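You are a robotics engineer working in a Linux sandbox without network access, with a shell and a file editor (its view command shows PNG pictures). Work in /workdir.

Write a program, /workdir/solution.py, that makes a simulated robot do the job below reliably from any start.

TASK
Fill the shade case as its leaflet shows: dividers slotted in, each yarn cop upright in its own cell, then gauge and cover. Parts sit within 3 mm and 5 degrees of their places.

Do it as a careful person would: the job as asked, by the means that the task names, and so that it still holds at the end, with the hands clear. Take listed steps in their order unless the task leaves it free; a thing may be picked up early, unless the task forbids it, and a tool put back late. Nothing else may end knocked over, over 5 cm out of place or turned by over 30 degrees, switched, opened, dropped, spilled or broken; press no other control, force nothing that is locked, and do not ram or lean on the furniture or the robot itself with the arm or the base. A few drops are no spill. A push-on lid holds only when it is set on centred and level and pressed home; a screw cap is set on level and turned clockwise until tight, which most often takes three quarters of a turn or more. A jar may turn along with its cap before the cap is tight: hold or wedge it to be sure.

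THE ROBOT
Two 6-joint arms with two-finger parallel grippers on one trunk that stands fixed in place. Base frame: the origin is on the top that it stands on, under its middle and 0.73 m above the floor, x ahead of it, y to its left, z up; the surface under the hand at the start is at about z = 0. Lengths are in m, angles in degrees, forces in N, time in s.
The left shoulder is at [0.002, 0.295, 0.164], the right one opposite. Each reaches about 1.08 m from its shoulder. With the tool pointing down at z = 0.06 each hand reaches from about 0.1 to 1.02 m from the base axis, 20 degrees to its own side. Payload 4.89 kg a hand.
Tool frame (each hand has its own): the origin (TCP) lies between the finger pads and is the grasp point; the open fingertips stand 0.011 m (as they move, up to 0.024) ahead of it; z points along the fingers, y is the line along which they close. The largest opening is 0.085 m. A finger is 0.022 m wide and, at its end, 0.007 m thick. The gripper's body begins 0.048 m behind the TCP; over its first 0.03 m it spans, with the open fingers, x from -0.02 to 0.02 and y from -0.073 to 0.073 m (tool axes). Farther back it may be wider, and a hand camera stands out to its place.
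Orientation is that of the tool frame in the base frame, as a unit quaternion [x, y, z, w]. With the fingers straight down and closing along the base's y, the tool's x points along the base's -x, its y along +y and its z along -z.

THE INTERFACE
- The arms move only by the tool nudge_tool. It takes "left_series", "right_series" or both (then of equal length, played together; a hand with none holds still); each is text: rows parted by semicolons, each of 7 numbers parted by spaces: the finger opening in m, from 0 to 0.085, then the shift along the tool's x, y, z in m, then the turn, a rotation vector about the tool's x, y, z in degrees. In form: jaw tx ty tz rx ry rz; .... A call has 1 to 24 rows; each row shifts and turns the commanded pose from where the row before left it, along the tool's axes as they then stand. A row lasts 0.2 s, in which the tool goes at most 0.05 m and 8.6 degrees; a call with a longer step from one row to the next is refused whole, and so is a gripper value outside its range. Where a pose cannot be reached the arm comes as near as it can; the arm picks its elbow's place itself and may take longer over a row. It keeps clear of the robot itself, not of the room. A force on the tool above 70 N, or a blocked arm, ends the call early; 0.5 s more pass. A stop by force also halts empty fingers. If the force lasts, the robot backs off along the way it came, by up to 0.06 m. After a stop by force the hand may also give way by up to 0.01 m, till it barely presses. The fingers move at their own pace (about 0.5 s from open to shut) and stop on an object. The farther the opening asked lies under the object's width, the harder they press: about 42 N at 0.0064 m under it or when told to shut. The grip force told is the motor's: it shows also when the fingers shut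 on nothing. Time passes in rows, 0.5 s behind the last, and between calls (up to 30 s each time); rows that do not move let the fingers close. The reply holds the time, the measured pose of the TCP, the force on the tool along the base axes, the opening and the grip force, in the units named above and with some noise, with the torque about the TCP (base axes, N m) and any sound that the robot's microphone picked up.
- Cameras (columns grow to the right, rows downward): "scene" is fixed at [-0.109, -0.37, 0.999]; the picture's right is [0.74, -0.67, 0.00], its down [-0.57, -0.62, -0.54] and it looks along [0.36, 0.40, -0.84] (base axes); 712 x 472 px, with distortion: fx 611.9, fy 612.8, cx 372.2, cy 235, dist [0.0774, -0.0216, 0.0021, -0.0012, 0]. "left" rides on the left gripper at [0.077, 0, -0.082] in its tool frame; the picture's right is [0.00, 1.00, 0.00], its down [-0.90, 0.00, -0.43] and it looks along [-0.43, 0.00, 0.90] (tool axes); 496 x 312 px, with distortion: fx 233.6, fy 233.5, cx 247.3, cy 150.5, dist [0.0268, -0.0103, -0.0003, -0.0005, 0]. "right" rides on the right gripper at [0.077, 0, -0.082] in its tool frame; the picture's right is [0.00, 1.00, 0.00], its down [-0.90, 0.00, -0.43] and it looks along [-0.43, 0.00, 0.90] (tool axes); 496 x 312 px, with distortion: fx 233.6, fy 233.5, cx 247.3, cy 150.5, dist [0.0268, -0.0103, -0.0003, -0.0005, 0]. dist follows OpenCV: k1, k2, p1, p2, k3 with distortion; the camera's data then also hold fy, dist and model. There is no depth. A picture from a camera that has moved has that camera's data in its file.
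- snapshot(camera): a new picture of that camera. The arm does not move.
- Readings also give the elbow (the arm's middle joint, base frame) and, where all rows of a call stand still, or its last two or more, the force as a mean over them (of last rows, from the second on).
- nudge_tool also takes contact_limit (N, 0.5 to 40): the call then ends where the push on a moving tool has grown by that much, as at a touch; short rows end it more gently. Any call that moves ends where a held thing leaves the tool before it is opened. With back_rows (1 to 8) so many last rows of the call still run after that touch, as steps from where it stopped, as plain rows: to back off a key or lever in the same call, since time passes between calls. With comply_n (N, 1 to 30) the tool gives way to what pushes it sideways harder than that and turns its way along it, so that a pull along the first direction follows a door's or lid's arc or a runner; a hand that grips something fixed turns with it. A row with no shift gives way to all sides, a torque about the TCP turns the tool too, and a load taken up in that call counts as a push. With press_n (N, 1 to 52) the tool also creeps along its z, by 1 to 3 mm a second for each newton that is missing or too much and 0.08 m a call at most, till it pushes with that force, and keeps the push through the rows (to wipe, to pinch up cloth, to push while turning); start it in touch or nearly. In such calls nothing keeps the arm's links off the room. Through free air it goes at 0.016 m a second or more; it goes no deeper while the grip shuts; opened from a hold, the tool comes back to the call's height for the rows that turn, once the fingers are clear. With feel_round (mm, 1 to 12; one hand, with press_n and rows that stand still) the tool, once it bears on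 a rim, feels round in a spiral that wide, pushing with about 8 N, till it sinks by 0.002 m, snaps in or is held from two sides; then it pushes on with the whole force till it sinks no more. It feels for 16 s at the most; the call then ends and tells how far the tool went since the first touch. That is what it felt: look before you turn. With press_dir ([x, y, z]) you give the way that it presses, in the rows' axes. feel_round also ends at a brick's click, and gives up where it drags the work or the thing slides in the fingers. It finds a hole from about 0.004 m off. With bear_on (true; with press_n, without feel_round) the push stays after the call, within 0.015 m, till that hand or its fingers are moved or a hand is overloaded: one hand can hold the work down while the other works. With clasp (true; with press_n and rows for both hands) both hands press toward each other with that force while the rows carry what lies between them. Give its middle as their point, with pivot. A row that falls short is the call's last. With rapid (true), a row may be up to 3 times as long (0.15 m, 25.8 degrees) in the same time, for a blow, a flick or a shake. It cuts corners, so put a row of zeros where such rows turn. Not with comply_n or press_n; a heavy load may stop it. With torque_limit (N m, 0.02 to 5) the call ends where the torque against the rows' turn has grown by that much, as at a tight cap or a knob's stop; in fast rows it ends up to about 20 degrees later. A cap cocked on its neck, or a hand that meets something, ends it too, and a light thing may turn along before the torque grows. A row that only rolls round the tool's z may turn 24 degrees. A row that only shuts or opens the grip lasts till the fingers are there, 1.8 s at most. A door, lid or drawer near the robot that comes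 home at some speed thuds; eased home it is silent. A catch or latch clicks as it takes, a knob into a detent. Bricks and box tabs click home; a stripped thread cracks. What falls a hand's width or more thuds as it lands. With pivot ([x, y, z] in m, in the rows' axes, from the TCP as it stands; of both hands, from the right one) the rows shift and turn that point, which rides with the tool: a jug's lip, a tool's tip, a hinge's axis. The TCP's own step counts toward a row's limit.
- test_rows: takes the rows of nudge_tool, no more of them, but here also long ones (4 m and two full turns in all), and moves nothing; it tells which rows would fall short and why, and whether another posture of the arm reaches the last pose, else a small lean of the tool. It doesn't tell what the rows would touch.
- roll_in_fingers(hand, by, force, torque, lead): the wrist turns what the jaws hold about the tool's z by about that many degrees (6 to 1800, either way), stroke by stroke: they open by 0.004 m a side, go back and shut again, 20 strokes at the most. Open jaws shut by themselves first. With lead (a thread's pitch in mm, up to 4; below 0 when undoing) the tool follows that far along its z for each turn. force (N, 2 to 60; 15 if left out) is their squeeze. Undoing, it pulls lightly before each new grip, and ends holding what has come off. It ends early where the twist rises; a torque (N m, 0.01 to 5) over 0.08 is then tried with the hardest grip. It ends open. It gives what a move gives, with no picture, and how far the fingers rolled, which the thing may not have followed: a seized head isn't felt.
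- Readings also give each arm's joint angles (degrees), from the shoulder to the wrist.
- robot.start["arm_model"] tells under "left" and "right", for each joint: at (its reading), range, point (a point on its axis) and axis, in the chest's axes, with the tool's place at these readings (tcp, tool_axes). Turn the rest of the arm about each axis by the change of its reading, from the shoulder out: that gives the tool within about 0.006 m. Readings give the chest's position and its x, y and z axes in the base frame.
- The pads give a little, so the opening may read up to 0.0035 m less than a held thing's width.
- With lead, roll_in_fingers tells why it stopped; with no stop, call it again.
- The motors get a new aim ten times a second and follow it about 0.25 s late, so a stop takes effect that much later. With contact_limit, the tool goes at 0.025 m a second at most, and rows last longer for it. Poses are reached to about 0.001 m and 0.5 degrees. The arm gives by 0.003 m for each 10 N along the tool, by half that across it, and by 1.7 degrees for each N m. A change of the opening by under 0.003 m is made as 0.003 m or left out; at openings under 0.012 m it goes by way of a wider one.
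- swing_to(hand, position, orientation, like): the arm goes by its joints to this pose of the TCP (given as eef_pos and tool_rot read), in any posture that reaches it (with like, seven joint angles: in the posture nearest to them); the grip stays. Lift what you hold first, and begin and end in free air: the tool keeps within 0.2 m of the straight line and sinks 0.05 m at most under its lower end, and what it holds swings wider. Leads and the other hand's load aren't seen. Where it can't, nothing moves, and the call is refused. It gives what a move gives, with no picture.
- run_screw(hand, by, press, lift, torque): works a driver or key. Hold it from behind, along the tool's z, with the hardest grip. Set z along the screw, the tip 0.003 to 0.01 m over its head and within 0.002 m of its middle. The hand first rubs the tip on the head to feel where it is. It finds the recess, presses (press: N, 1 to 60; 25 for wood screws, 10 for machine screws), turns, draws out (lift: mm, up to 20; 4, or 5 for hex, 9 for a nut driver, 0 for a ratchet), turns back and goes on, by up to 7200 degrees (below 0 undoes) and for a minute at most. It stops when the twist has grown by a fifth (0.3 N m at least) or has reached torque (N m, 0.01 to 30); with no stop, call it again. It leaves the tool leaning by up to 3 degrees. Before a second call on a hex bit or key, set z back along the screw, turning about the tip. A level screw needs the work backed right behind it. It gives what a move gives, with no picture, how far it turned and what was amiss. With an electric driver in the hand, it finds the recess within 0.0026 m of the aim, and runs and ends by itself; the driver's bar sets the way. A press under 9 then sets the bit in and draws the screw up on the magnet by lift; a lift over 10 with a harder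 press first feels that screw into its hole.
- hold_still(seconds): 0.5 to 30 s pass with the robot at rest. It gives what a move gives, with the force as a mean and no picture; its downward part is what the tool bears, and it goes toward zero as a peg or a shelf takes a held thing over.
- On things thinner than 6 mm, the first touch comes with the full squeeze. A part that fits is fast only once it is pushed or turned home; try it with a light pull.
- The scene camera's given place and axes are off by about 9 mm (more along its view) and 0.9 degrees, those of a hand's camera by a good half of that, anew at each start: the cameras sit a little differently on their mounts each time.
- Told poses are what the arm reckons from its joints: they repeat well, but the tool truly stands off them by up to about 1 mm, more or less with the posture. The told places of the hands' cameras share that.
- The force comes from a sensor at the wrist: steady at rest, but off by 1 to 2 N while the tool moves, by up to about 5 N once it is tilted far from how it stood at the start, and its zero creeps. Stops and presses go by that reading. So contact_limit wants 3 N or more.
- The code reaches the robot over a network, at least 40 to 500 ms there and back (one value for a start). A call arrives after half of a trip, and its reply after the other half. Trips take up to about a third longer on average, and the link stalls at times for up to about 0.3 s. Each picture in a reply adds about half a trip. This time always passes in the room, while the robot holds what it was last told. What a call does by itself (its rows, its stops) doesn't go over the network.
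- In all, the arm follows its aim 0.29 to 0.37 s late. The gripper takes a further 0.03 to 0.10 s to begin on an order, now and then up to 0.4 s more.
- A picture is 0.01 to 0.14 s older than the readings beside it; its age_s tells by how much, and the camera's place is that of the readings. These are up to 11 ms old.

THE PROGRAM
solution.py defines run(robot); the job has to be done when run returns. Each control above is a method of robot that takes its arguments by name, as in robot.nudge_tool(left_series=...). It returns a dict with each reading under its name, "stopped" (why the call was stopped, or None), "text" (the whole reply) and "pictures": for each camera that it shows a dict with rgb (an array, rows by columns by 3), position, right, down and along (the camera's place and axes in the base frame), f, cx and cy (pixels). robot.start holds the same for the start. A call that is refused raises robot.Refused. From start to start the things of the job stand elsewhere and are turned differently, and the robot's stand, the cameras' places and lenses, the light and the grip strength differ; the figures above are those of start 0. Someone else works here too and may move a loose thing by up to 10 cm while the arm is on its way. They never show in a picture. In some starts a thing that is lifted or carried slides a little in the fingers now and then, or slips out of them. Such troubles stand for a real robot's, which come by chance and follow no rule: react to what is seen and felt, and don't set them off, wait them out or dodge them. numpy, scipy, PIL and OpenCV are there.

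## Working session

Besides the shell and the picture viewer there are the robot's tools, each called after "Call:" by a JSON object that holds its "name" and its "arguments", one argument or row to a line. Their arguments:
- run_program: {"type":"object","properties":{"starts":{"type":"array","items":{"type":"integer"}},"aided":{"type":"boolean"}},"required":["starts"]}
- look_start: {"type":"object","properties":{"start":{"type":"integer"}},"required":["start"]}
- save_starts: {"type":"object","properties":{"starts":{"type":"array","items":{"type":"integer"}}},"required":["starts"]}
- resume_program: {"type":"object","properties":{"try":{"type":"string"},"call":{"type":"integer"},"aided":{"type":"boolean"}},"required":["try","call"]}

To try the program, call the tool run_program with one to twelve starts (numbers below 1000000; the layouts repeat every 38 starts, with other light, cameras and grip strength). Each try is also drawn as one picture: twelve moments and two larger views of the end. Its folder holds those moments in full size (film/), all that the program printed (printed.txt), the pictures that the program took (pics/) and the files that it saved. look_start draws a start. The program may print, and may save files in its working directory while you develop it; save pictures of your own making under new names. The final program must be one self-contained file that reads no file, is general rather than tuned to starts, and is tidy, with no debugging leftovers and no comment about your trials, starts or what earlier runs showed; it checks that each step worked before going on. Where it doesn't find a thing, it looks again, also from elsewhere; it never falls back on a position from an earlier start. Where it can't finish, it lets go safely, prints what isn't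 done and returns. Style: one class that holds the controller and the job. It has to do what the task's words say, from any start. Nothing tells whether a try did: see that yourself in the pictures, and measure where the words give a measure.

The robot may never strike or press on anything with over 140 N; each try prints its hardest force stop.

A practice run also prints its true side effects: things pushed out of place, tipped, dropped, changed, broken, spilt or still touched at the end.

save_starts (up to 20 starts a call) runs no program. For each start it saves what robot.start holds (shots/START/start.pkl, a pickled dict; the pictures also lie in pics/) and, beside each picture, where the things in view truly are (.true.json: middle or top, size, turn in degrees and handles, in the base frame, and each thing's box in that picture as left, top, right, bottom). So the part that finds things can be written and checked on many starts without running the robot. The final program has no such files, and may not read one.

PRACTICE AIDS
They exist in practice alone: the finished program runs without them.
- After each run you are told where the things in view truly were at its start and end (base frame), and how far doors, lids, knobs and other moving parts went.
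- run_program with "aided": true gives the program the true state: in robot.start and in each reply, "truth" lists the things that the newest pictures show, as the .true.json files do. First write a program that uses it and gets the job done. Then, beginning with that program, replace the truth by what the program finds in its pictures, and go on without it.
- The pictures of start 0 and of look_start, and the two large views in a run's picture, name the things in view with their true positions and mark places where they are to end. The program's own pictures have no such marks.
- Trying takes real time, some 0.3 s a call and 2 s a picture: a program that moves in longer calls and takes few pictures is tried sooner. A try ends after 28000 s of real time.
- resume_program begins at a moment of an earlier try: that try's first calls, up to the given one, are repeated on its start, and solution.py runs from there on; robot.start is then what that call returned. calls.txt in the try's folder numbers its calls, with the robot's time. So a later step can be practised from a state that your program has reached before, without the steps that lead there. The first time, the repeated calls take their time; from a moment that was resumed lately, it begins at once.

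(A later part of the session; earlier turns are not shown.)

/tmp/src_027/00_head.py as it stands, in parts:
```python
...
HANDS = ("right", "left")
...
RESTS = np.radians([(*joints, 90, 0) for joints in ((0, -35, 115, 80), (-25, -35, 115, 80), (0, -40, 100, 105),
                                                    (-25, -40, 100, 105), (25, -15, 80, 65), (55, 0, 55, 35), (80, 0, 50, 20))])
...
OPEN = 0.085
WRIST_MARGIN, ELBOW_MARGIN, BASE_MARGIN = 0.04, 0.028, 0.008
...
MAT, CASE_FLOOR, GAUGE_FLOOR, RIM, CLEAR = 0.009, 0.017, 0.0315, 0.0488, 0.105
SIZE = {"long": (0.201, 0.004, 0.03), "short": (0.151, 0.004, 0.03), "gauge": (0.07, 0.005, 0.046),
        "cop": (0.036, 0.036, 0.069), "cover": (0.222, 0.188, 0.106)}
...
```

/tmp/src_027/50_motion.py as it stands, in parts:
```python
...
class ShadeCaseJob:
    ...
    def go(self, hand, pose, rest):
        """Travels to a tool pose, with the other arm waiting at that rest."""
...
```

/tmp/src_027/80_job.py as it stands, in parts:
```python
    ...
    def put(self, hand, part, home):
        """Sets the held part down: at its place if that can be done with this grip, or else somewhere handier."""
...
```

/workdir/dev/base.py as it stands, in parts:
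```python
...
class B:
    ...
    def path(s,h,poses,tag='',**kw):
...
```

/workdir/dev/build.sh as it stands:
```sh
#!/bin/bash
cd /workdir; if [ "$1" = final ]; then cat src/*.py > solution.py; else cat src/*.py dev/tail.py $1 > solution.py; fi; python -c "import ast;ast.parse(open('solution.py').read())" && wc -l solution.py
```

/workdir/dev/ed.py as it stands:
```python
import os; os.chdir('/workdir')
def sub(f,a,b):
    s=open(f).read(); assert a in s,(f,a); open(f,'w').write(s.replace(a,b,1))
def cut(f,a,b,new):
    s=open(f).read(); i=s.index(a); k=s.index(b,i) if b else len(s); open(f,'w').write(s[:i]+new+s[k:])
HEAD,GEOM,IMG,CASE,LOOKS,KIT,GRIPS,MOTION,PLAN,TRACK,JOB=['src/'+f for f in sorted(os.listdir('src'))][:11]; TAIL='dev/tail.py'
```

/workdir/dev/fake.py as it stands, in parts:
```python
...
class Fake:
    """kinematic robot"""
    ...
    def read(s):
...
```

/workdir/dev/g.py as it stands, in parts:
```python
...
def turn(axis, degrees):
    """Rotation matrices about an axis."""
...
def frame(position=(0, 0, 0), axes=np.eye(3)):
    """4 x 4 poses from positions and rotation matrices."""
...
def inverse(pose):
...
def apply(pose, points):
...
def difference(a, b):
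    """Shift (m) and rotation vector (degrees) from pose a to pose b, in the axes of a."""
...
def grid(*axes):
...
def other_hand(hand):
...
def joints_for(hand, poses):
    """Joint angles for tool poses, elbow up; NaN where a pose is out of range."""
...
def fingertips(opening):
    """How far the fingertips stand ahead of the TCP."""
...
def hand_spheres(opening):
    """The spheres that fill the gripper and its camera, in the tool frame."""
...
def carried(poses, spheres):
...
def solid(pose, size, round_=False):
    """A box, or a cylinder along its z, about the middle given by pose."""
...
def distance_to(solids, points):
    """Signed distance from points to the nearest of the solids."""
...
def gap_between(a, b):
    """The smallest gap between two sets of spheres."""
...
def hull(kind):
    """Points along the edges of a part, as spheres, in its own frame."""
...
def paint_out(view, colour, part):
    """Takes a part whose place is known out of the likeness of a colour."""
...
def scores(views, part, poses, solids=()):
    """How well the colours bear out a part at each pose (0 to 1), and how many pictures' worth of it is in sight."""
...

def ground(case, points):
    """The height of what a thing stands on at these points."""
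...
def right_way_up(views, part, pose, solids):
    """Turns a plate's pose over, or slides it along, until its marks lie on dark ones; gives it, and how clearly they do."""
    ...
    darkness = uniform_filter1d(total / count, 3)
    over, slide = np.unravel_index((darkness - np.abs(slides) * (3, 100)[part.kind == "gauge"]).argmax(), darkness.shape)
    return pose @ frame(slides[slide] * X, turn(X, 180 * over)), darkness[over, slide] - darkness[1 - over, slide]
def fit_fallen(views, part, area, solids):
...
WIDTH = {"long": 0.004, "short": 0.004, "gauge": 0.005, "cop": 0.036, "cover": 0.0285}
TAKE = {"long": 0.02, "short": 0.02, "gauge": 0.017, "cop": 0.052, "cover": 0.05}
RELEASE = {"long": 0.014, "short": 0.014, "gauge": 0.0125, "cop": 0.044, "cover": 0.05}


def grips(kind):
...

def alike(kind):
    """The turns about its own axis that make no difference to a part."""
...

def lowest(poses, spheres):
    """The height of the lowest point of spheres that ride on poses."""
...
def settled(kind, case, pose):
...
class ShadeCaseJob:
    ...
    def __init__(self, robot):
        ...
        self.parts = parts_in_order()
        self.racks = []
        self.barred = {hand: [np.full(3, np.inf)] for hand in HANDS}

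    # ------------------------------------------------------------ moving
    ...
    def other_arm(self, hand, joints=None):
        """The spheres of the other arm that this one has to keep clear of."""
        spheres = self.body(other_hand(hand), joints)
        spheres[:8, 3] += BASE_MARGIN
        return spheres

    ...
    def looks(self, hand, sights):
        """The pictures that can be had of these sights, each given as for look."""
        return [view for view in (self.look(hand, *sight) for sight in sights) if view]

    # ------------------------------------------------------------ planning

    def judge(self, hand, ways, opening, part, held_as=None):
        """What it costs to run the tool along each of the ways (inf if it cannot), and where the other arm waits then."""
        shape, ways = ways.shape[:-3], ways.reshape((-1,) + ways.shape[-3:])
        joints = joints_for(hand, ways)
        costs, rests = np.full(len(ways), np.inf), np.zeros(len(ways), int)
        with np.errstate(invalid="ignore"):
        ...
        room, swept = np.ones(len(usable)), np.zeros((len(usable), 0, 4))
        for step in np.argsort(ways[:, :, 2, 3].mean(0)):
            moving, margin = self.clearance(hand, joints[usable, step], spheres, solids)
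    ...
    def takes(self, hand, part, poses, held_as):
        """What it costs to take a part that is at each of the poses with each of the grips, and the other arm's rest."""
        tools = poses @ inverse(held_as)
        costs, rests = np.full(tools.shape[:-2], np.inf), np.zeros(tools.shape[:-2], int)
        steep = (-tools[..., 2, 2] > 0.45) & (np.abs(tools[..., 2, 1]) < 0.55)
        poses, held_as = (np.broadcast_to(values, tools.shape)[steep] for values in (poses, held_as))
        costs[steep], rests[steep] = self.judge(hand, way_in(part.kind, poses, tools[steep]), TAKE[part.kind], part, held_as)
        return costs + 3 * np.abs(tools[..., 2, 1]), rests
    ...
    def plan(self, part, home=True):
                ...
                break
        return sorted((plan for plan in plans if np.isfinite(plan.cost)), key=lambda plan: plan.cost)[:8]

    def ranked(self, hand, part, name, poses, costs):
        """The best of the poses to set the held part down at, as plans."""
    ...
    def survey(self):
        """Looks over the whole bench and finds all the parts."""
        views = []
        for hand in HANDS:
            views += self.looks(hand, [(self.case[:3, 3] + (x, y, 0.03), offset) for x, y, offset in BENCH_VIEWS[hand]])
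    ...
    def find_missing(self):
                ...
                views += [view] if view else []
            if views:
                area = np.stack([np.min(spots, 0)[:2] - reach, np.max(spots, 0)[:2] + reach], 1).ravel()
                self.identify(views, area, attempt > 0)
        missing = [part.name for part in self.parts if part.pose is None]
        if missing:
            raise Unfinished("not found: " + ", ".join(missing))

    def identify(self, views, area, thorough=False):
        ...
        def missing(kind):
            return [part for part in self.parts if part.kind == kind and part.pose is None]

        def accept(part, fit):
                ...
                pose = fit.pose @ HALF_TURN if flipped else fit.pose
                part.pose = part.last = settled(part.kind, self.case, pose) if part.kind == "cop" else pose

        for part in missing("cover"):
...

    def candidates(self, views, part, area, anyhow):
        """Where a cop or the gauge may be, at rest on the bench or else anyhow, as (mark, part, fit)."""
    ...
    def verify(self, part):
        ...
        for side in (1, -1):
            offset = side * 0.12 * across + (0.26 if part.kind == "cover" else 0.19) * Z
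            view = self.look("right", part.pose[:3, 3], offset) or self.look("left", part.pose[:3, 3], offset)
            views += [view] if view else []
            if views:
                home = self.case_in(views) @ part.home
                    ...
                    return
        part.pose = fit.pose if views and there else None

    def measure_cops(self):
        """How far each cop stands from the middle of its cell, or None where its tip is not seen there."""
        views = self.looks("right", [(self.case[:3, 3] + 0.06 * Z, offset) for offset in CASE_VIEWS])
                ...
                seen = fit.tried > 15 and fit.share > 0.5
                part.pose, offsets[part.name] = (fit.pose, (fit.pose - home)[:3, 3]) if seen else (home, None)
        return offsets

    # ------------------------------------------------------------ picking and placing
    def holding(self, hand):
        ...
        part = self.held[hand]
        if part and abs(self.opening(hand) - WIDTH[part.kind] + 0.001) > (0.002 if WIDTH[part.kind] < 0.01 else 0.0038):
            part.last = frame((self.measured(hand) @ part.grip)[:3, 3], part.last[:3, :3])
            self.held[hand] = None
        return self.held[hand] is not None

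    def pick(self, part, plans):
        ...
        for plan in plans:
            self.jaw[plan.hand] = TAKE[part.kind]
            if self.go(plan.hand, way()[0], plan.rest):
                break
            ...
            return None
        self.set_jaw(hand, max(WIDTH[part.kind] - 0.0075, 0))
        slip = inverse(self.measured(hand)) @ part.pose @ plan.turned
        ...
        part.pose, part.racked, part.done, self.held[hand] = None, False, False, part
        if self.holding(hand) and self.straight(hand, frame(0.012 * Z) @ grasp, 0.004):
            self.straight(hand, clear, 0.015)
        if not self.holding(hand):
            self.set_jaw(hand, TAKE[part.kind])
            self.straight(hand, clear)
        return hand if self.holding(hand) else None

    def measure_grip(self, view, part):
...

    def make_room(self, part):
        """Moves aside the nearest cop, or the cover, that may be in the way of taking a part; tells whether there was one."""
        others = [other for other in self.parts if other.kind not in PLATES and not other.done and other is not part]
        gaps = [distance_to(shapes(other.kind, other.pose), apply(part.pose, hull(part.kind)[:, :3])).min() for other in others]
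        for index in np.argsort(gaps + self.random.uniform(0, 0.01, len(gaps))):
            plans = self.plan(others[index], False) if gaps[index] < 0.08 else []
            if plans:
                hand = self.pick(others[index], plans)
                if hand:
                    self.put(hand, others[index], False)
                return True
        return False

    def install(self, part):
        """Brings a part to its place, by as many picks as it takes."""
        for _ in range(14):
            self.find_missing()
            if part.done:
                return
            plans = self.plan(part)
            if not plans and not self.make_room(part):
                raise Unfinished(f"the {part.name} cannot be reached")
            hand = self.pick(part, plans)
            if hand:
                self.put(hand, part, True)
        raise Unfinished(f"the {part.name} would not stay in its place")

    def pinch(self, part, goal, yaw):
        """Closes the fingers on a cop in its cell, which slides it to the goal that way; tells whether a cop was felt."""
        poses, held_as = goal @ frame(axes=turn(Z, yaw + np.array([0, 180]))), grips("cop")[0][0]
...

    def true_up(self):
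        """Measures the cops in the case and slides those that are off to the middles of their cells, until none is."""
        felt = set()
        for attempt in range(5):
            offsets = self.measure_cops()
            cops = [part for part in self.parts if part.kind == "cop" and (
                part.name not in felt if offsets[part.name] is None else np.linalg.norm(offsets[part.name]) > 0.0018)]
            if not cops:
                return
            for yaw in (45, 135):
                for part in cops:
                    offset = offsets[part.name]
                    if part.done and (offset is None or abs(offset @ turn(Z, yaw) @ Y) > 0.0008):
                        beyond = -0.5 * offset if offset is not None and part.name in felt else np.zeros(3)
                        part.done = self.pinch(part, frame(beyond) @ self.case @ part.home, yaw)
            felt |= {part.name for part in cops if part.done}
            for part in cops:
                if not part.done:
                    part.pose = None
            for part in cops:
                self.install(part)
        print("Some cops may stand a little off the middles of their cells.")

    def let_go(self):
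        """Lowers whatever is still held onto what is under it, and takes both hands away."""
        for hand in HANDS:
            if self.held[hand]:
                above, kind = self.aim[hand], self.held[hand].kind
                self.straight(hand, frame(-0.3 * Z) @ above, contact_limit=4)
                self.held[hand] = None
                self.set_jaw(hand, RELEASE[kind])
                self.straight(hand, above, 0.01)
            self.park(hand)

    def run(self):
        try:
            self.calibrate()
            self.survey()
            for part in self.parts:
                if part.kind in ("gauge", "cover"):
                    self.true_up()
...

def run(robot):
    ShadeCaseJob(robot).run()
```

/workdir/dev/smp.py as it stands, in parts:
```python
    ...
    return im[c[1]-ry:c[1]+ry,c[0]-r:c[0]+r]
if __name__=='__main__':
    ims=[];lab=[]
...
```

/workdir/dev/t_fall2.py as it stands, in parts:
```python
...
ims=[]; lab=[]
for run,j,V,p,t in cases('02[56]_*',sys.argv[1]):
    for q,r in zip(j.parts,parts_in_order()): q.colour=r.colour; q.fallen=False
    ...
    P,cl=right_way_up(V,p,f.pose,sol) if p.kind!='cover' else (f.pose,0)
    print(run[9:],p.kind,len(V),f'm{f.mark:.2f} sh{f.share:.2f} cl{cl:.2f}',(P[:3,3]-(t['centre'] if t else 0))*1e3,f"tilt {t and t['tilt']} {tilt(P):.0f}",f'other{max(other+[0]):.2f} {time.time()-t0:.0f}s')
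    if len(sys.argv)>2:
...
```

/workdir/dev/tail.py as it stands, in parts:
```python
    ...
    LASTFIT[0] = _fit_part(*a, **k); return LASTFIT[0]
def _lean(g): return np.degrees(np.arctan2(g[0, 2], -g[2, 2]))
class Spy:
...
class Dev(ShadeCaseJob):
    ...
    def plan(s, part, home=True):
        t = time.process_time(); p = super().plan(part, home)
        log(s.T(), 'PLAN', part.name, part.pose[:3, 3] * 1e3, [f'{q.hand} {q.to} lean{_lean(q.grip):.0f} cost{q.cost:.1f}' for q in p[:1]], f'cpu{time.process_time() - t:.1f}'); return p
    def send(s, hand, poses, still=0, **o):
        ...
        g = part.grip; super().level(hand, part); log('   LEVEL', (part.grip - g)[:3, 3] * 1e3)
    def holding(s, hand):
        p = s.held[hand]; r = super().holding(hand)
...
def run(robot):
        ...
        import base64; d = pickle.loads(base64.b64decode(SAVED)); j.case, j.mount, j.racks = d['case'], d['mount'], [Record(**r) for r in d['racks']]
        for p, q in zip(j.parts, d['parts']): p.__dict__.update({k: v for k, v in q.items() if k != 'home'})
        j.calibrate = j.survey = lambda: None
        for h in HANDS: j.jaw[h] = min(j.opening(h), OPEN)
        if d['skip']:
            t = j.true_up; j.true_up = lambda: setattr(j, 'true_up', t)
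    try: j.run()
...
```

```bash
cd /workdir/dev; cat > /tmp/e.py <<'E'
from ed import *
sub(GRIPS,'''def alike(kind):''','''def other_grips(kind):
    """All the other ways to hold a plate that has fallen, as for grips, in groups of one width."""
    for width in (size for size in SIZE[kind] if size < OPEN):
        held_as, dislike = [], []
        for axes in Rotation.create_group("O").as_matrix():
            length, across, depth = np.abs(axes @ SIZE[kind])
            if np.isclose(across, width) and length > 0.02:
                x, lean, skew = grid(np.linspace(-1, 1, 7) * (length / 2 - 0.011), np.arange(-40, 41, 20),
                                     np.arange(-30, 31, 15) if width > 0.01 else [0]).T
                reach = min(depth / 2, 0.014) + width / 2 * np.sin(np.radians(abs(skew))) - 0.011 * np.tan(np.radians(abs(lean)))
                held_as += list(frame((fingertips(width) - reach)[:, None] * Z, turn(Y, lean) @ turn(X, skew))
                                @ frame(depth / 2 * Z - x[:, None] * X, axes))
                dislike += list(abs(lean) / 15 + abs(skew) / 10 + 5 * abs(x))
        held_as, dislike = np.array(held_as), np.array(dislike)
        fits = gap_between(carried(held_as, hull(kind)), hand_spheres(width + TAKE[kind] - WIDTH[kind])) > 0
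        yield held_as[fits], dislike[fits]


def wider(kind, held_as):
    """By how much a plate is wider between the fingers, with such grips, than it is between its faces."""
    return SIZE[kind][np.abs(held_as.reshape(-1, 4, 4)[0, 1, :3]).argmax()] - WIDTH[kind] if kind in PLATES else 0.0


def alike(kind):''')
sub(GRIPS,'''def lowest(poses''','''def rack(kind, pose):
    """The solids that a plate stands in at the start."""
    foot = frame((*pose[:2, 3], MAT + 0.0065), pose[:3, :3])
    if kind == "gauge":
        return [solid(foot, (0.083, 0.022, 0.014))]
    return [solid(foot @ frame(share * SIZE[kind][0] * X), (0.009, 0.019, 0.013)) for share in (-0.36, 0.36)]


def lowest(poses''')
sub(GRIPS,'''RELEASE = {''','''TAKE_OVER = 0.03
RELEASE = {''')
sub(GRIPS,'''"cover": 0.05}
TAKE_OVER = 0.03
RELEASE = {"long": 0.014, "short": 0.014, "gauge": 0.0125, "cop": 0.044, "cover": 0.05}
''','''"cover": 0.05}
RELEASE = {"long": 0.014, "short": 0.014, "gauge": 0.0125, "cop": 0.044, "cover": 0.05}
TAKE_OVER = 0.03
''')
# motion
sub(MOTION,'''        self.racks = []
''','''        self.racks = []
        self.trued = False
''')
sub(MOTION,'''        """The spheres of the other arm that this one has to keep clear of."""
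        spheres = self.body(other_hand(hand), joints)
        spheres[:8, 3] += BASE_MARGIN
        return spheres''','''        """The spheres of the other arm, and of what it holds, that this one has to keep clear of."""
        other = other_hand(hand)
        spheres, load = self.body(other, joints), self.held[other]
        spheres[:8, 3] += BASE_MARGIN
        return np.r_[spheres, carried(self.measured(other) @ load.grip, hull(load.kind))] if load else spheres''')
sub(MOTION,'''        """The pictures that can be had of these sights, each given as for look."""
        return [view for view in (self.look(hand, *sight) for sight in sights) if view]''','''        """The pictures that can be had of these sights, each given as for look."""
        return [view for view in (self.look(hand, *sight) for sight in sights) if view]

    def either_looks(self, sights, swap=False):
        """The same, each picture by the nearer hand or else by the other one; swap turns that order round."""
        views = []
        for target, offset in sights:
            first = HANDS[int(target[1] > 0.15) ^ swap]
            views += self.looks(first, [(target, offset)]) or self.looks(other_hand(first), [(target, offset)])
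        return views''')
# plan
sub(PLAN,"ways[:, :, 2, 3].mean(0)","ways[:, :, 2, 3].sum(0)")
sub(PLAN,'''        poses, held_as = (np.broadcast_to(values, tools.shape)[steep] for values in (poses, held_as))
        costs[steep], rests[steep] = self.judge(hand, way_in(part.kind, poses, tools[steep]), TAKE[part.kind], part, held_as)''','''        opening = TAKE[part.kind] + wider(part.kind, held_as)
        poses, held_as = (np.broadcast_to(values, tools.shape)[steep] for values in (poses, held_as))
        costs[steep], rests[steep] = self.judge(hand, way_in(part.kind, poses, tools[steep]), opening, part, held_as)''')
sub(PLAN,'''        tools = poses @ inverse(held_as)
        return self.judge(hand, way_out(part.kind, np.broadcast_to(poses, tools.shape), tools), RELEASE[part.kind], part)''','''        tools, opening = poses @ inverse(held_as), RELEASE[part.kind] + wider(part.kind, held_as)
        return self.judge(hand, way_out(part.kind, np.broadcast_to(poses, tools.shape), tools), opening, part)''')
sub(PLAN,'''                break
        return sorted((plan for plan in plans if np.isfinite(plan.cost))''','''                break
        if part.fallen and part.kind in PLATES and min([plan.cost for plan in plans] + [99]) > 7:
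            plans += self.plan_passing(part)
        return sorted((plan for plan in plans if np.isfinite(plan.cost))''')
sub(PLAN,'''    def ranked(self''','''    def take_overs(self, hand, part, giving):
        """What it costs a hand to take a plate over from the other's grips, with each of its usual ones, and slot it in."""
        held_as, dislike = grips(part.kind)
        homes = self.case @ part.home @ np.array([np.eye(4), HALF_TURN])
        onward = dislike + self.puts(hand, part, homes, held_as[:, None])[0].min(1)
        giver = carried(inverse(giving), hand_spheres(TAKE[part.kind] + wider(part.kind, giving)))
        apart = gap_between(giver[:, None], carried(inverse(held_as), hand_spheres(TAKE_OVER)))
        return np.where(apart > 0.011, onward + 200 * np.maximum(0.018 - apart, 0), np.inf)

    def plan_passing(self, part):
        """Ways to take a fallen plate such that the other hand can take it over."""
        plans = []
        for held_as, dislike in other_grips(part.kind):
            for hand in HANDS:
                costs, rests = self.takes(hand, part, part.pose, held_as)
                costs = costs + dislike + 1.5 * part.failures[hand] + self.random.uniform(0, 0.5 * sum(part.failures.values()), len(costs))
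                usable = np.flatnonzero(np.isfinite(costs))
                if len(usable):
                    costs[usable] += self.take_overs(other_hand(hand), part, held_as[usable]).min(1) + 0.7 * (hand == "right") + 5
                plans += [Record(cost=costs[k], hand=hand, to="pass", grip=held_as[k], turned=np.eye(4), rest=rests[k])
                          for k in np.argsort(costs)[:4]]
        return plans

    def meetings(self, held_as):
        """Poses in the air, the best first, at which a plate can be held with each hand's grip, and each hand can draw back."""
        poses = frame(self.random.uniform((0.25, -0.25, 0.2), (0.55, 0.25, 0.45), (4000, 3)),
                      Rotation.from_quat(self.random.normal(size=(4000, 4))).as_matrix())
        joints = np.array([joints_for(hand, (poses @ inverse(held_as[hand]))[:, None] @ frame(np.outer([0, -0.07], Z))) for hand in HANDS])
        costs = np.abs(joints[:, :, 0] - RESTS[0]).max(-1).sum(0) + 2 * np.abs(np.diff(joints, axis=2)).max((0, 2, 3))
        order = np.argsort(costs)[:min(np.isfinite(costs).sum(), 150)]
        (right, right_room), (left, left_room) = (
            self.clearance(hand, angles[order].reshape(-1, 6), hand_spheres(OPEN), self.solids()) for hand, angles in zip(HANDS, joints))
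        room = np.min([right_room, left_room, gap_between(right[:, :31], left) - 0.015, gap_between(right, left[:, :31]) - 0.015]
                      + [(arm[..., 2] - arm[..., 3]).min(1) - CLEAR for arm in (right, left)], 0)
        return poses[order[room.reshape(-1, 2).min(1) > 0.015]][:3]

    def ranked(self''')
# track
cut(TRACK,'''            views = []
            for number, spot in enumerate(spots):''','''            if views:
                area''','''            views = self.either_looks([(spot + self.random.normal(0, 0.015 * min(attempt, 3), 3) * [1, 1, 0] + 0.03 * Z,
                                        turn(Z, 120 * number + 70 * attempt) @ (0.11, 0, 0.25 + 0.02 * min(attempt, 3)))
                                       for number, spot in enumerate(spots)], attempt % 3 == 2)
''')
sub(TRACK,'''                self.identify(views, area, attempt > 0)
''','''                self.identify(views, area, attempt > 0)
                for part in missing:
                    if part.pose is None and part.kind != "cop" and (attempt > 1 or not part.racked):
                        self.find_fallen(views, part, area + [-0.15, 0.15] * 2)
''')
sub(TRACK,'''            return [part for part in self.parts if part.kind == kind and part.pose is None]''','''            return [part for part in self.parts if part.kind == kind and part.pose is None and (part.racked or kind == "cop")]''')
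sub(TRACK,'''                part.pose = part.last = settled(part.kind, self.case, pose) if part.kind == "cop" else pose
''','''                part.pose = settled(part.kind, self.case, pose) if part.kind == "cop" else pose
                part.last = part.pose if part.last is None else part.last
''')
sub(TRACK,'''    def candidates(self''','''    def find_fallen(self, views, part, area):
        """Searches an area for a plate or the cover in any pose, then makes sure of it with pictures from all round."""
        def search(pictures, within):
            for other in self.parts:
                if other.pose is not None and other.colour in LOOK_ALIKES[part.colour]:
                    for view in pictures:
                        paint_out(view, part.colour, other)
            return fit_fallen(pictures, part, within, solids)

        part.fallen, solids, tried = True, self.solids()[2:], [np.full(3, np.inf)]
        for rough in search(views, area):
            spot = rough.pose[:3, 3]
            if rough.mark < 0.15 or len(tried) > 2 or np.linalg.norm(spot - tried, axis=1).min() < 0.05:
                continue
            tried.append(spot)
            offset = np.array([0.13, 0, 0.28 if part.kind == "cover" else 0.19]) @ turn(Z, self.random.uniform(0, 60))
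            near = self.either_looks([(spot, turn(Z, yaw) @ offset) for yaw in range(0, 360, 60)])
            if len(near) > 2:
                fit = search(near, np.repeat(spot[:2], 2) + np.multiply([-1, 1, -1, 1], SIZE[part.kind][0] / 2 + 0.07))[0]
                pose, clear = (fit.pose, 1) if part.kind == "cover" else right_way_up(near, part, fit.pose, solids)
                if fit.mark > 0.22 and (clear > 0.06 or part.kind == "gauge"):
                    part.pose = pose
                    return
        part.fallen = False

    def candidates(self''')
sub(KIT,'''def ground(case''','''# The colours of the parts that may be taken for one that has fallen.
LOOK_ALIKES = {"wood": ("wood",), "brass": ("yellow", "orange"), "frame": ()}


def ground(case''')
sub(KIT,'''0.12)}


# The colours''','''0.12)}

# The colours''')
sub(KIT,'''    over, slide = np.unravel_index((darkness - np.abs(slides) * (3, 100)[part.kind == "gauge"]).argmax(), darkness.shape)''','''    likely = np.array([[0.008], [-0.008]]) * pose[2, 2] - np.abs(slides) * (100 if part.kind == "gauge" else 3)
    over, slide = np.unravel_index((darkness + likely).argmax(), darkness.shape)''')
sub(TRACK,'''            offset = side * 0.12 * across + (0.26 if part.kind == "cover" else 0.19) * Z
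            view = self.look("right", part.pose[:3, 3], offset) or self.look("left", part.pose[:3, 3], offset)
            views += [view] if view else []
''','''            views += self.either_looks([(part.pose[:3, 3], side * 0.12 * across + (0.26 if part.kind == "cover" else 0.19) * Z)])
''')
sub(TRACK,'''        part.pose = fit.pose if views and there else None''','''        part.pose = fit.pose if views and there else None''')
sub(TRACK,'''                part.pose, offsets[part.name] = (fit.pose, (fit.pose - home)[:3, 3]) if seen else (home, None)
''','''                part.pose, offsets[part.name] = (fit.pose, (fit.pose - home)[:3, 3]) if seen else (home, None)
                part.done = seen or scores(views, part, home[None], self.solids(part)[2:])[0][0] > 0.15
''')
sub(TRACK,'''"""How far each cop stands from the middle of its cell, or None where its tip is not seen there."""''','''"""How far each cop stands from the middle of its cell: None without its tip in sight, and not done without its yarn."""''')
# job
cut(JOB,'''        if part and abs(self.opening''','''        return self.held[hand] is not None''','''        if part:
            width = WIDTH[part.kind] + wider(part.kind, part.grip)
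            if abs(self.opening(hand) - width + 0.001) > (0.002 if width < 0.01 else 0.0038):
                part.last = frame((self.measured(hand) @ part.grip)[:3, 3], part.last[:3, :3])
                self.held[hand] = None
''')
sub(JOB,'''            self.jaw[plan.hand] = TAKE[part.kind]
''','''            extra = wider(part.kind, plan.grip)
            self.jaw[plan.hand] = TAKE[part.kind] + extra
''')
cut(JOB,'''        self.set_jaw(hand, max(WIDTH''','''        if self.holding(hand) and self.straight(hand, frame(0.012''','''        if extra:
            self.straight(hand, grasp @ frame(0.006 * Z), 0.002, contact_limit=3)
        self.set_jaw(hand, max(WIDTH[part.kind] + extra - 0.0075, 0))
        shift, rotation = difference(self.measured(hand), grasp)
        part.grip = frame(shift * [1, 0, 1], turn(Y, rotation[1])) @ plan.grip
        if part.racked and part.kind in PLATES and not part.fallen:
            self.racks += rack(part.kind, part.pose)
        part.pose, part.racked, part.fallen, part.done = None, False, False, False
        self.held[hand], self.trued = part, False
''')
sub(JOB,'''            self.set_jaw(hand, TAKE[part.kind])
            self.straight(hand, clear)
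        return hand if self.holding(hand) else None
''','''            part.failures[hand] += 0.5 * (extra > 0)
            self.set_jaw(hand, TAKE[part.kind] + extra)
            self.straight(hand, clear)
        return hand if self.holding(hand) else None

    def hand_over(self, giver, part):
        """Passes a plate to the other hand, which holds it such that it can be slotted in; returns the hand that has it then."""
        taker, held_as = other_hand(giver), grips(part.kind)[0]
        costs = self.take_overs(taker, part, part.grip[None])[0]
        options = ((grip, pose) for grip in held_as[np.argsort(costs)[:min(np.isfinite(costs).sum(), 3)]]
                   for pose in self.meetings({giver: part.grip, taker: grip}))
        for grip, pose in options:
            grasp, away, self.jaw[taker] = pose @ inverse(grip), frame(-0.07 * Z), TAKE_OVER
            if not (self.holding(giver) and self.go(giver, pose @ inverse(part.grip), None) and self.holding(giver)
                    and self.travel(taker, joints_for(taker, grasp @ away))):
                continue
            if self.straight(taker, grasp, contact_limit=4):
                self.set_jaw(taker, 0)
                if self.opening(taker) > 0.002:
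                    self.set_jaw(giver, TAKE[part.kind] + wider(part.kind, part.grip))
                    part.grip, self.held[giver], self.held[taker] = grip, None, part
                    self.straight(giver, self.aim[giver] @ away, 0.015)
                    self.level(taker, part)
                    return taker if self.holding(taker) else None
                self.set_jaw(taker, TAKE_OVER)
            self.straight(taker, grasp @ away)
            break
        self.carry(giver, part, self.ranked(giver, part, "back", frame(0.02 * Z) @ part.last[None], 0))
        part.failures[giver] += 0.5
        self.let_down(giver)
        return None
''')
cut(JOB,'''    def make_room(self''','''    def pinch(self''','''    def make_room(self, part):
        """Moves aside the nearest cop, or the cover, that may be in the way of taking a part; tells whether there was one."""
        others = [other for other in self.parts if other.kind not in PLATES and other is not part and (part.fallen or not other.done)]
        gaps = [distance_to(shapes(other.kind, other.pose), apply(part.pose, hull(part.kind)[:, :3])).min() for other in others]
        for index in np.argsort(gaps + self.random.uniform(0, 0.01, len(gaps))):
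            plans = self.plan(others[index], False) if gaps[index] < 0.08 else []
            if plans:
                hand = self.pick(others[index], plans)
                if hand:
                    self.put(hand, others[index], False)
                return True
        return False

    def advance(self, part):
        """Takes a part once and brings it to its place, or nearer to being placed. A cover that fell on the case is set aside."""
        part.tries += 1
        if part.tries > 14:
            raise Unfinished(f"the {part.name} would not stay in its place")
        home = part.kind != "cover" or self.trued
        plans = self.plan(part, home)
        if not plans and not self.make_room(part):
            raise Unfinished(f"the {part.name} cannot be reached")
        hand = self.pick(part, plans)
        if hand and part.kind in PLATES and not self.plan_put(hand, part, home):
            hand = self.hand_over(hand, part)
        if hand:
            self.put(hand, part, home)

''')
cut(JOB,'''    def true_up(self''','''def run(robot)''','''    def true_up(self):
        """Measures the cops in the case and slides those that are off to the middles of their cells, until none is."""
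        cops, felt = [part for part in self.parts if part.kind == "cop"], set()
        for _ in range(5):
            offsets = self.measure_cops()
            off = [part for part in cops if (
                part.name not in felt if offsets[part.name] is None else np.linalg.norm(offsets[part.name]) > 0.0018)]
            for yaw in (45, 135):
                for part in off:
                    offset = offsets[part.name]
                    if part.done and (offset is None or abs(offset @ turn(Z, yaw) @ Y) > 0.0008):
                        beyond = -0.5 * offset if offset is not None and part.name in felt else np.zeros(3)
                        part.done = self.pinch(part, frame(beyond) @ self.case @ part.home, yaw)
            felt |= {part.name for part in off}
            for part in cops:
                part.pose = part.pose if part.done else None
            self.trued = all(part.done for part in cops)
            if not (off and self.trued):
                return
        print("Some cops may stand a little off the middles of their cells.")

    def let_down(self, hand):
        """Lowers whatever a hand holds onto what is under it, and lets go."""
        if self.holding(hand):
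            above, part, self.held[hand] = self.aim[hand], self.held[hand], None
            self.straight(hand, frame(-0.4 * Z) @ above, contact_limit=4)
            part.last = self.measured(hand) @ part.grip
            self.set_jaw(hand, RELEASE[part.kind] + wider(part.kind, part.grip))
            self.straight(hand, above, 0.01)

    def over_case(self, part):
        return np.abs(apply(inverse(self.case), apply(part.pose, hull(part.kind)[:, :3]))[:, :2]).max(1).min() < 0.11

    def run(self):
        try:
            self.calibrate()
            self.survey()
            while part := next((part for part in self.parts if not part.done), None):
                if part.kind in ("gauge", "cover") and not (self.trued or self.over_case(part)):
                    self.true_up()
                else:
                    self.advance(part)
                self.find_missing()
        except (Unfinished, self.robot.Refused) as reason:
            print(f"Stopped: {reason}.")
        for hand in HANDS:
            self.let_down(hand)
            self.park(hand)
        undone = [part.name for part in self.parts if not part.done]
        print("Not done: " + ", ".join(undone) + "." if undone else "The case is filled and covered.")


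''')
E
./pd /tmp/e.py; cat resume.py; cat t_plan.py
```

```text
# resume.py run view [skip first true_up]: builds solution.py with the job's state at that picture; prints the call
import sys,pickle,glob,base64,os,numpy as np
run,n=sys.argv[1],int(sys.argv[2]); L=lambda k:pickle.load(open(f'/workdir/runs/{run}/v{k:03d}.pkl','rb'))
d=L(n); mount={}
for k in range(n,11,-1):
    e=L(k); mount.setdefault(e['hand'],np.linalg.inv(e['told'])@e['pose'])
    if len(mount)==2: break
s=dict(case=d['case'],mount=mount,racks=d['racks'],parts=d['parts'],skip=len(sys.argv)>3)
open('/workdir/dev/saved.py','w').write(f'SAVED = {base64.b64encode(pickle.dumps(s))!r}\n'+(open(os.environ['EXTRA']).read() if 'EXTRA' in os.environ else ''))
os.system('/workdir/dev/build.sh dev/saved.py')
print('held',d['held'],'call',[l.split()[0] for l in open(f'/workdir/runs/{run}/calls.txt') if 'snapshot' in l][n-1])
from fake import *
t0=time.time(); from collections import Counter; cnt=Counter()
S={**pickle.load(open('/tmp/id0.pkl','rb')),**pickle.load(open('/tmp/id1.pkl','rb'))}
for n in eval(sys.argv[1]):
    if n not in S: continue
    r=Fake(); j=ShadeCaseJob(r); j.case,poses=S[n]; out=[]
    for p,q in zip(j.parts,poses): p.pose=q
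    for p in j.parts:
        if p.pose is None: p.pose=j.case@p.home; p.done=True; continue
        seq=[]; p0=p.pose
        for k in range(4):
            p.last=p.pose; pls=j.plan(p)
            if not pls: seq.append('NONE'); break
            for i,pl in enumerate(pls):
                h=pl.hand; pose=p.pose@pl.turned; w=way_in(p.kind,pose,pose@inverse(pl.grip)); j.jaw[h]=TAKE[p.kind]
                ok=j.go(h,w[0],pl.rest)
                if ok: break
            if p.kind not in('cop','cover'): j.racks.append(solid(p.pose @ frame((0, 0, 0.003 - SIZE[p.kind][2] / 2)), (SIZE[p.kind][0], 0.024, 0.018)))
            r.q[h]=joints_for(h,w[-1]); r.w[h]=j.jaw[h]=WIDTH[p.kind]; j.state=r.read(); j.held[h]=p; p.grip=pl.grip; p.pose=None; j.rest[h]=None
            for i2,q in enumerate(j.plan_put(h,p,True)):
                t=q.target; w=way_out(p.kind,t,t@inverse(pl.grip)); ok2=j.go(h,w[0],q.rest)
                if ok2: break
            r.q[h]=joints_for(h,w[-1]); j.state=r.read(); j.held[h]=None; p.pose=t
            lean=np.degrees(np.arctan2(pl.grip[0,2],-pl.grip[2,2]))
            seq.append(f"{h[0]}{q.to[0]}{lean:.0f}/{pl.cost:.1f}"+(f'#{i}'*(i>0) if ok else '!go')+(f'##{i2}'*(i2>0) if ok2 else '!put')); cnt[h[0]+q.to]+=1
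            if q.to=='home': break
        s=' '.join(seq)
        if 'NONE' in s or '!' in s or '#' in s or len(seq)>2 or (p.kind in('gauge','cover') and pl.cost>3): out.append(f"{p.name.split()[0]}({p0[0,3]:.2f},{p0[1,3]:.2f},{'lie' if p0[2,2]<.5 else 'up'}) {s}")
        p.pose=j.case@p.home; p.done=True
    if out: print(n,r.rows,out,flush=True)
print(cnt,time.time()-t0)
```

```bash
cd /workdir/dev; cat > /tmp/e.py <<'E'
from ed import *
sub(MOTION,"spheres, load = self.body(other, joints), self.held[other]","spheres, load = self.body(other, joints), joints is None and self.held[other]")
cut(JOB,'''        part.tries += 1
''','''        hand = self.pick(part, plans)
        if hand and''','''        home, plans = part.kind != "cover" or self.trued, []
        while not plans:
            part.tries += 1
            if part.tries > 14:
                raise Unfinished(f"the {part.name} would not stay in its place")
            plans = self.plan(part, home)
            if not plans and not self.make_room(part):
                raise Unfinished(f"the {part.name} cannot be reached")
            self.find_missing()
''')
sub(TAIL,'''        if d['skip']:
            t = j.true_up; j.true_up = lambda: setattr(j, 'true_up', t)''','''        j.trued = d['skip']''')
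sub(TAIL,"if k != 'home'})","if k not in ('home', 'colour')})")
sub(TAIL,'''    def holding(s, hand):''','''    def find_fallen(s, views, part, area):
        t = time.process_time(); super().find_fallen(views, part, area)
        log(s.T(), f'FALLEN v{views[0].n}-{s.nview}', part.name, FALLS, None if part.pose is None else part.pose[:3, 3] * 1e3, s.err(part, part.pose), f'cpu{time.process_time() - t:.0f}'); FALLS.clear()
    def hand_over(s, giver, part):
        r = super().hand_over(giver, part); log(s.T(), 'HANDOVER', giver, r); return r
    def holding(s, hand):''')
sub(TAIL,'''def _lean(g)''','''FALLS = []; _fit_fallen = fit_fallen; _rwu = right_way_up
def fit_fallen(*a):
    r = _fit_fallen(*a); FALLS.append(f'm{r[0].mark:.2f}'); return r
def right_way_up(*a):
    r = _rwu(*a); FALLS.append(f'c{r[1]:.2f}'); return r
def _lean(g)''')
sub(TAIL,"""lean{_lean(q.grip):.0f} cost""","""{'w%.0f ' % (1e3 * wider(part.kind, q.grip)) * (q.to == 'pass')}lean{_lean(q.grip):.0f} cost""")
sub('dev/t_plan.py',"j.racks.append(solid(p.pose @ frame((0, 0, 0.003 - SIZE[p.kind][2] / 2)), (SIZE[p.kind][0], 0.024, 0.018)))","j.racks+=rack(p.kind,p.pose)")
E
./pd /tmp/e.py; cat > t_pass.py <<'E'
from t_fall import *
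if not os.path.exists('/tmp/falls.pkl'):
    out=[]
    for run,j,V,p,t in cases('02[56]_*','div|gauge|cover'):
        for q,r in zip(j.parts,parts_in_order()): q.colour=r.colour; q.fallen=False; q.tries=0
        j.racks=[s for r in j.racks for s in rack({201:'long',151:'short',70:'gauge'}[round(r.half[0]*2000)],r.pose)]
        p.fallen=True
        for v in V:
            for q in j.parts:
                if q.pose is not None and q.colour in LOOK_ALIKES[p.colour]: paint_out(v,p.colour,q)
        sol=j.solids()[2:]; f=fit_fallen(V,p,np.repeat(p.last[:2,3],2)+[-.3,.3,-.3,.3],sol)[0]
        p.pose=right_way_up(V,p,f.pose,sol)[0] if p.kind!='cover' else f.pose
        out.append((run,j.case,j.racks,j.parts,p.name))
    pickle.dump(out,open('/tmp/falls.pkl','wb'))
def trial(tag,j,p):
    r=j.robot; t0=time.time(); p.last=p.pose; pls=j.plan(p,p.kind!='cover'); msg=f'{tag} {p.kind} {p.pose[:3,3]*1e3} tilt{tilt(p.pose):.0f} '
    if not pls: return print(msg,'NONE',f'{time.time()-t0:.0f}s')
    pl=pls[0]; h=pl.hand; w=way_in(p.kind,p.pose,p.pose@inverse(pl.grip)); ok=j.go(h,w[0],pl.rest)
    msg+=f'{h} {pl.to} w{wider(p.kind,pl.grip)*1e3:.0f} cost{pl.cost:.1f} go{ok} {time.time()-t0:.0f}s'
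    r.q[h]=joints_for(h,w[-1]); r.w[h]=j.jaw[h]=WIDTH[p.kind]+wider(p.kind,pl.grip); j.state=r.read(); j.held[h]=p; p.grip=pl.grip; p.pose=None; j.rest[h]=None
    if p.kind!='cover' and not j.plan_put(h,p,True):
        o=other_hand(h); c=j.take_overs(o,p,p.grip[None])[0]; G=grips(p.kind)[0][c.argmin()]; M=j.meetings({h:p.grip,o:G}); j.jaw[o]=TAKE_OVER
        msg+=f' take{c.min():.1f} x{inverse(G)[0,3]*1e3:.0f}/{inverse(p.grip)[0,3]*1e3:.0f} meet{len(M)}'
        if len(M): msg+=f' {j.go(h,M[0]@inverse(p.grip),None)} {j.travel(o,joints_for(o,M[0]@inverse(G)@frame(-.07*Z)))} {M[0][:3,3]*1e3} {time.time()-t0:.0f}s'
    print(msg,flush=True)
if __name__=='__main__':
  for run,case,racks,parts,name in pickle.load(open('/tmp/falls.pkl','rb')):
    j=ShadeCaseJob(Fake()); j.case,j.racks,j.parts=case,racks,parts; p=[q for q in parts if q.name==name][0]
    for q in parts:
        if q.pose is None: q.pose=frame((0,0,-.5))
    if len(sys.argv)>1:
        if p.kind=='cover': continue
        p.pose=p.pose@frame(axes=turn(X,180))
    trial(run[9:],j,p)
E
python t_pass.py
```

```text
0 long [318.9  94.4  35.1] tilt91 left pass w26 cost6.6 goTrue 1s take0.1 x-25/60 meet3 True True [510.1 -76.1 339.8] 1s
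2 long [302.9 264.6  10.8] tilt91 left pass w26 cost7.2 goTrue 1s take0.1 x-25/60 meet3 True True [380.9 -65.3 221.2] 3s
5 long [204.3 237.1  23.3] tilt2 right home w0 cost0.9 goTrue 0s
6 long [249.9 286.3  22.9] tilt1 right home w0 cost0.9 goTrue 0s
9 long [301.8 286.1  22.2] tilt3 right home w0 cost1.8 goTrue 0s
12 long [344.4 221.2  45. ] tilt15 right home w0 cost2.1 goTrue 0s
14 long [327.  200.1  48.6] tilt15 right home w0 cost0.6 goTrue 0s
18 long [323.6 252.1  34. ] tilt3 right home w0 cost0.6 goTrue 0s
20 long [308.1 153.4  48.1] tilt15 right home w0 cost0.5 goTrue 0s
22 long [398.2  77.   38.3] tilt90 left pass w26 cost5.7 goTrue 1s take0.1 x25/90 meet3 True True [ 295.6 -122.5  341.1] 1s
25 long [309.2 247.8  27.6] tilt3 right home w0 cost1.3 goTrue 0s
30 long [343.  272.4  46. ] tilt13 right home w0 cost0.5 goTrue 0s
4 gauge [497.2 -85.4  21.3] tilt83  NONE 0s
4 short [ 370.4 -146.5   23.8] tilt1 right home w0 cost1.3 goTrue 0s
4 cover [332.8  53.2  93.5] tilt13 right stand w0 cost2.3 goTrue 1s
19 gauge [330.8 132.   32.7] tilt2 right home w0 cost0.3 goTrue 0s
19 short [ 422.  -237.    16.5] tilt67 left pass w26 cost12.5 goTrue 1s take2.4 x-48/7 meet3 True True [ 317.4 -135.   342.3] 1s
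21 gauge [290.   72.   65.5] tilt36 right home w0 cost0.3 goTrue 0s
21 short [ 419.  -185.3   23.5] tilt0 right home w0 cost1.6 goTrue 0s
21 cover [429.1 173.5  87.6] tilt10 right stand w0 cost1.9 goTrue 1s
23 gauge [275.2  56.3  50.5] tilt90 left pass w65 cost6.0 goTrue 2s take0.1 x0/-0 meet3 True True [302.9  54.4 283.5] 2s
23 short [ 370.2 -211.    25.3] tilt3 right home w0 cost0.3 goTrue 0s
23 cover [345.5 -30.5  95.1] tilt14 right stand w0 cost2.7 goTrue 2s
24 short [351.1 -95.5  50.7] tilt89 left pass w26 cost6.7 goTrue 1s take0.1 x0/64 meet3 True True [364.9 155.4 291.5] 2s
26 gauge [326.1 203.7  32. ] tilt1 right home w0 cost0.5 goTrue 0s
26 short [ 419.8 -201.    25.6] tilt5 right home w0 cost3.9 goTrue 0s
26 cover [467.3 269.5  62.6] tilt0 left stand w0 cost1.8 goTrue 1s
27 gauge [335.3 334.4  43.4] tilt17 right home w0 cost1.0 goTrue 0s
27 short [ 419.4 -151.8   25.1] tilt3 right home w0 cost0.3 goTrue 0s
27 cover [472.7 366.   62.8] tilt1 left stand w0 cost1.2 goTrue 1s
29 gauge [305.6 327.6  19.4] tilt108 right pass w65 cost6.3 goTrue 1s take0.1 x0/-0 meet3 True True [465.8  84.5 253.8] 2s
29 short [ 418.4 -121.3   25.7] tilt2 right home w0 cost0.3 goTrue 0s
29 cover [376.5  67.8  96.6] tilt15 right stand w0 cost2.5 goTrue 1s
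31 gauge [331.4 282.5  42.2] tilt17 right home w0 cost0.6 goTrue 0s
31 short [ 421.1 -134.    15.8] tilt65 left pass w26 cost12.3 goTrue 1s take2.1 x-48/7 meet3 True True [ 317.4 -135.   342.3] 1s
31 cover [469.7 297.4  61.7] tilt0 right stand w0 cost0.9 goTrue 1s
32 gauge [350.4 257.2  12.8] tilt91 right pass w65 cost8.7 goTrue 1s take0.1 x0/-0 meet3 True True [410.7  71.4 307.3] 1s
32 short [ 420.6 -184.4   15. ] tilt46  NONE 0s
32 cover [452.1 262.6  81.7] tilt10 right stand w0 cost1.7 goTrue 1s
```

```bash
cd /workdir; ls; ls src dev; wc -l src/*.py; cat dev/build.sh; cat dev/x_drop.py
```

```text
dev
pics
runs
shots
solution.py
src
start0
dev:
ba.py
base.py
build.sh
cal.pkl
cam.py
casefit.py
crop.py
dg.py
e_quant.py
ed.py
fake.py
g.py
ld.py
m0.pkl
mont.py
o1.py
o2.py
off.py
pd
resume.py
saved.py
selfcol.py
smp.py
sol_017.py
sv.py
t_bias.py
t_bias2.py
t_blk.py
t_blkcop.py
t_cal.py
t_cal2.py
t_case.py
t_case2.py
t_case3.py
t_case4.py
t_col.py
t_cop.py
t_cop2.py
t_cov.py
t_dir.py
t_ev.py
t_ev2.py
t_fa.py
t_fall.py
t_fall2.py
t_g.py
t_ga.py
t_gv.py
t_hand.py
t_hand2.py
t_hand3.py
t_hand4.py
t_id.py
t_ih.py
t_kit.py
t_kit2.py
t_leaf.py
t_map.py
t_pass.py
t_plan.py
t_pr.py
t_probe.py
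t_probe2.py
t_probe3.py
t_prof.py
t_r.py
t_rest.py
t_short.py
t_side.py
t_st.py
t_st2.py
t_tip.py
t_wood.py
t_wood2.py
tail.py
tile.py
v
x_drop.py

src:
00_head.py
10_geom.py
20_image.py
30_case.py
35_cops.py
40_kit.py
45_grips.py
50_motion.py
60_plan.py
70_track.py
80_job.py
    60 src/00_head.py
   204 src/10_geom.py
   201 src/20_image.py
    82 src/30_case.py
   163 src/35_cops.py
   162 src/40_kit.py
   118 src/45_grips.py
   237 src/50_motion.py
   163 src/60_plan.py
   195 src/70_track.py
   373 src/80_job.py
  1958 total
#!/bin/bash
cd /workdir; if [ "$1" = final ]; then cat src/*.py > solution.py; else cat src/*.py dev/tail.py $1 > solution.py; fi; python -c "import ast;ast.parse(open('solution.py').read())" && wc -l solution.py


class Drop(Dev):
    armed = ()
    def send(s, hand, poses, still=0, **o):
        import sys
        p = s.held[hand]
        if p and p.name in s.armed and sys._getframe(1).f_code.co_name == 'travel' and len(poses) > 3:
            s.armed = [n for n in s.armed if n != p.name]
            k = min(s.luck.integers(1, len(poses)), 21); rows = poses[:k + 3]
            steps = np.hstack(difference(np.concatenate([s.aim[hand][None], rows[:-1]]), rows))
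            text = "; ".join(" ".join(f"{v:.6f}" for v in (s.jaw[hand] if i < k else WIDTH[p.kind] + 0.012, *step)) for i, step in enumerate(steps))
            s.state = s.robot.nudge_tool(**{hand + "_series": text}); s.aim[hand] = s.measured(hand); s.rest[hand] = None
            super().send(hand, s.aim[hand][None], 2)
            log(s.T(), 'DROPPED', p.name, k, len(poses)); return False
        return super().send(hand, poses, still, **o)
def dropper(robot):
    j = Drop(Spy(robot)); j.luck = np.random.default_rng(int(robot.start['pictures']['scene']['rgb'].sum()) if 'scene' in robot.start['pictures'] else 1); return j
```

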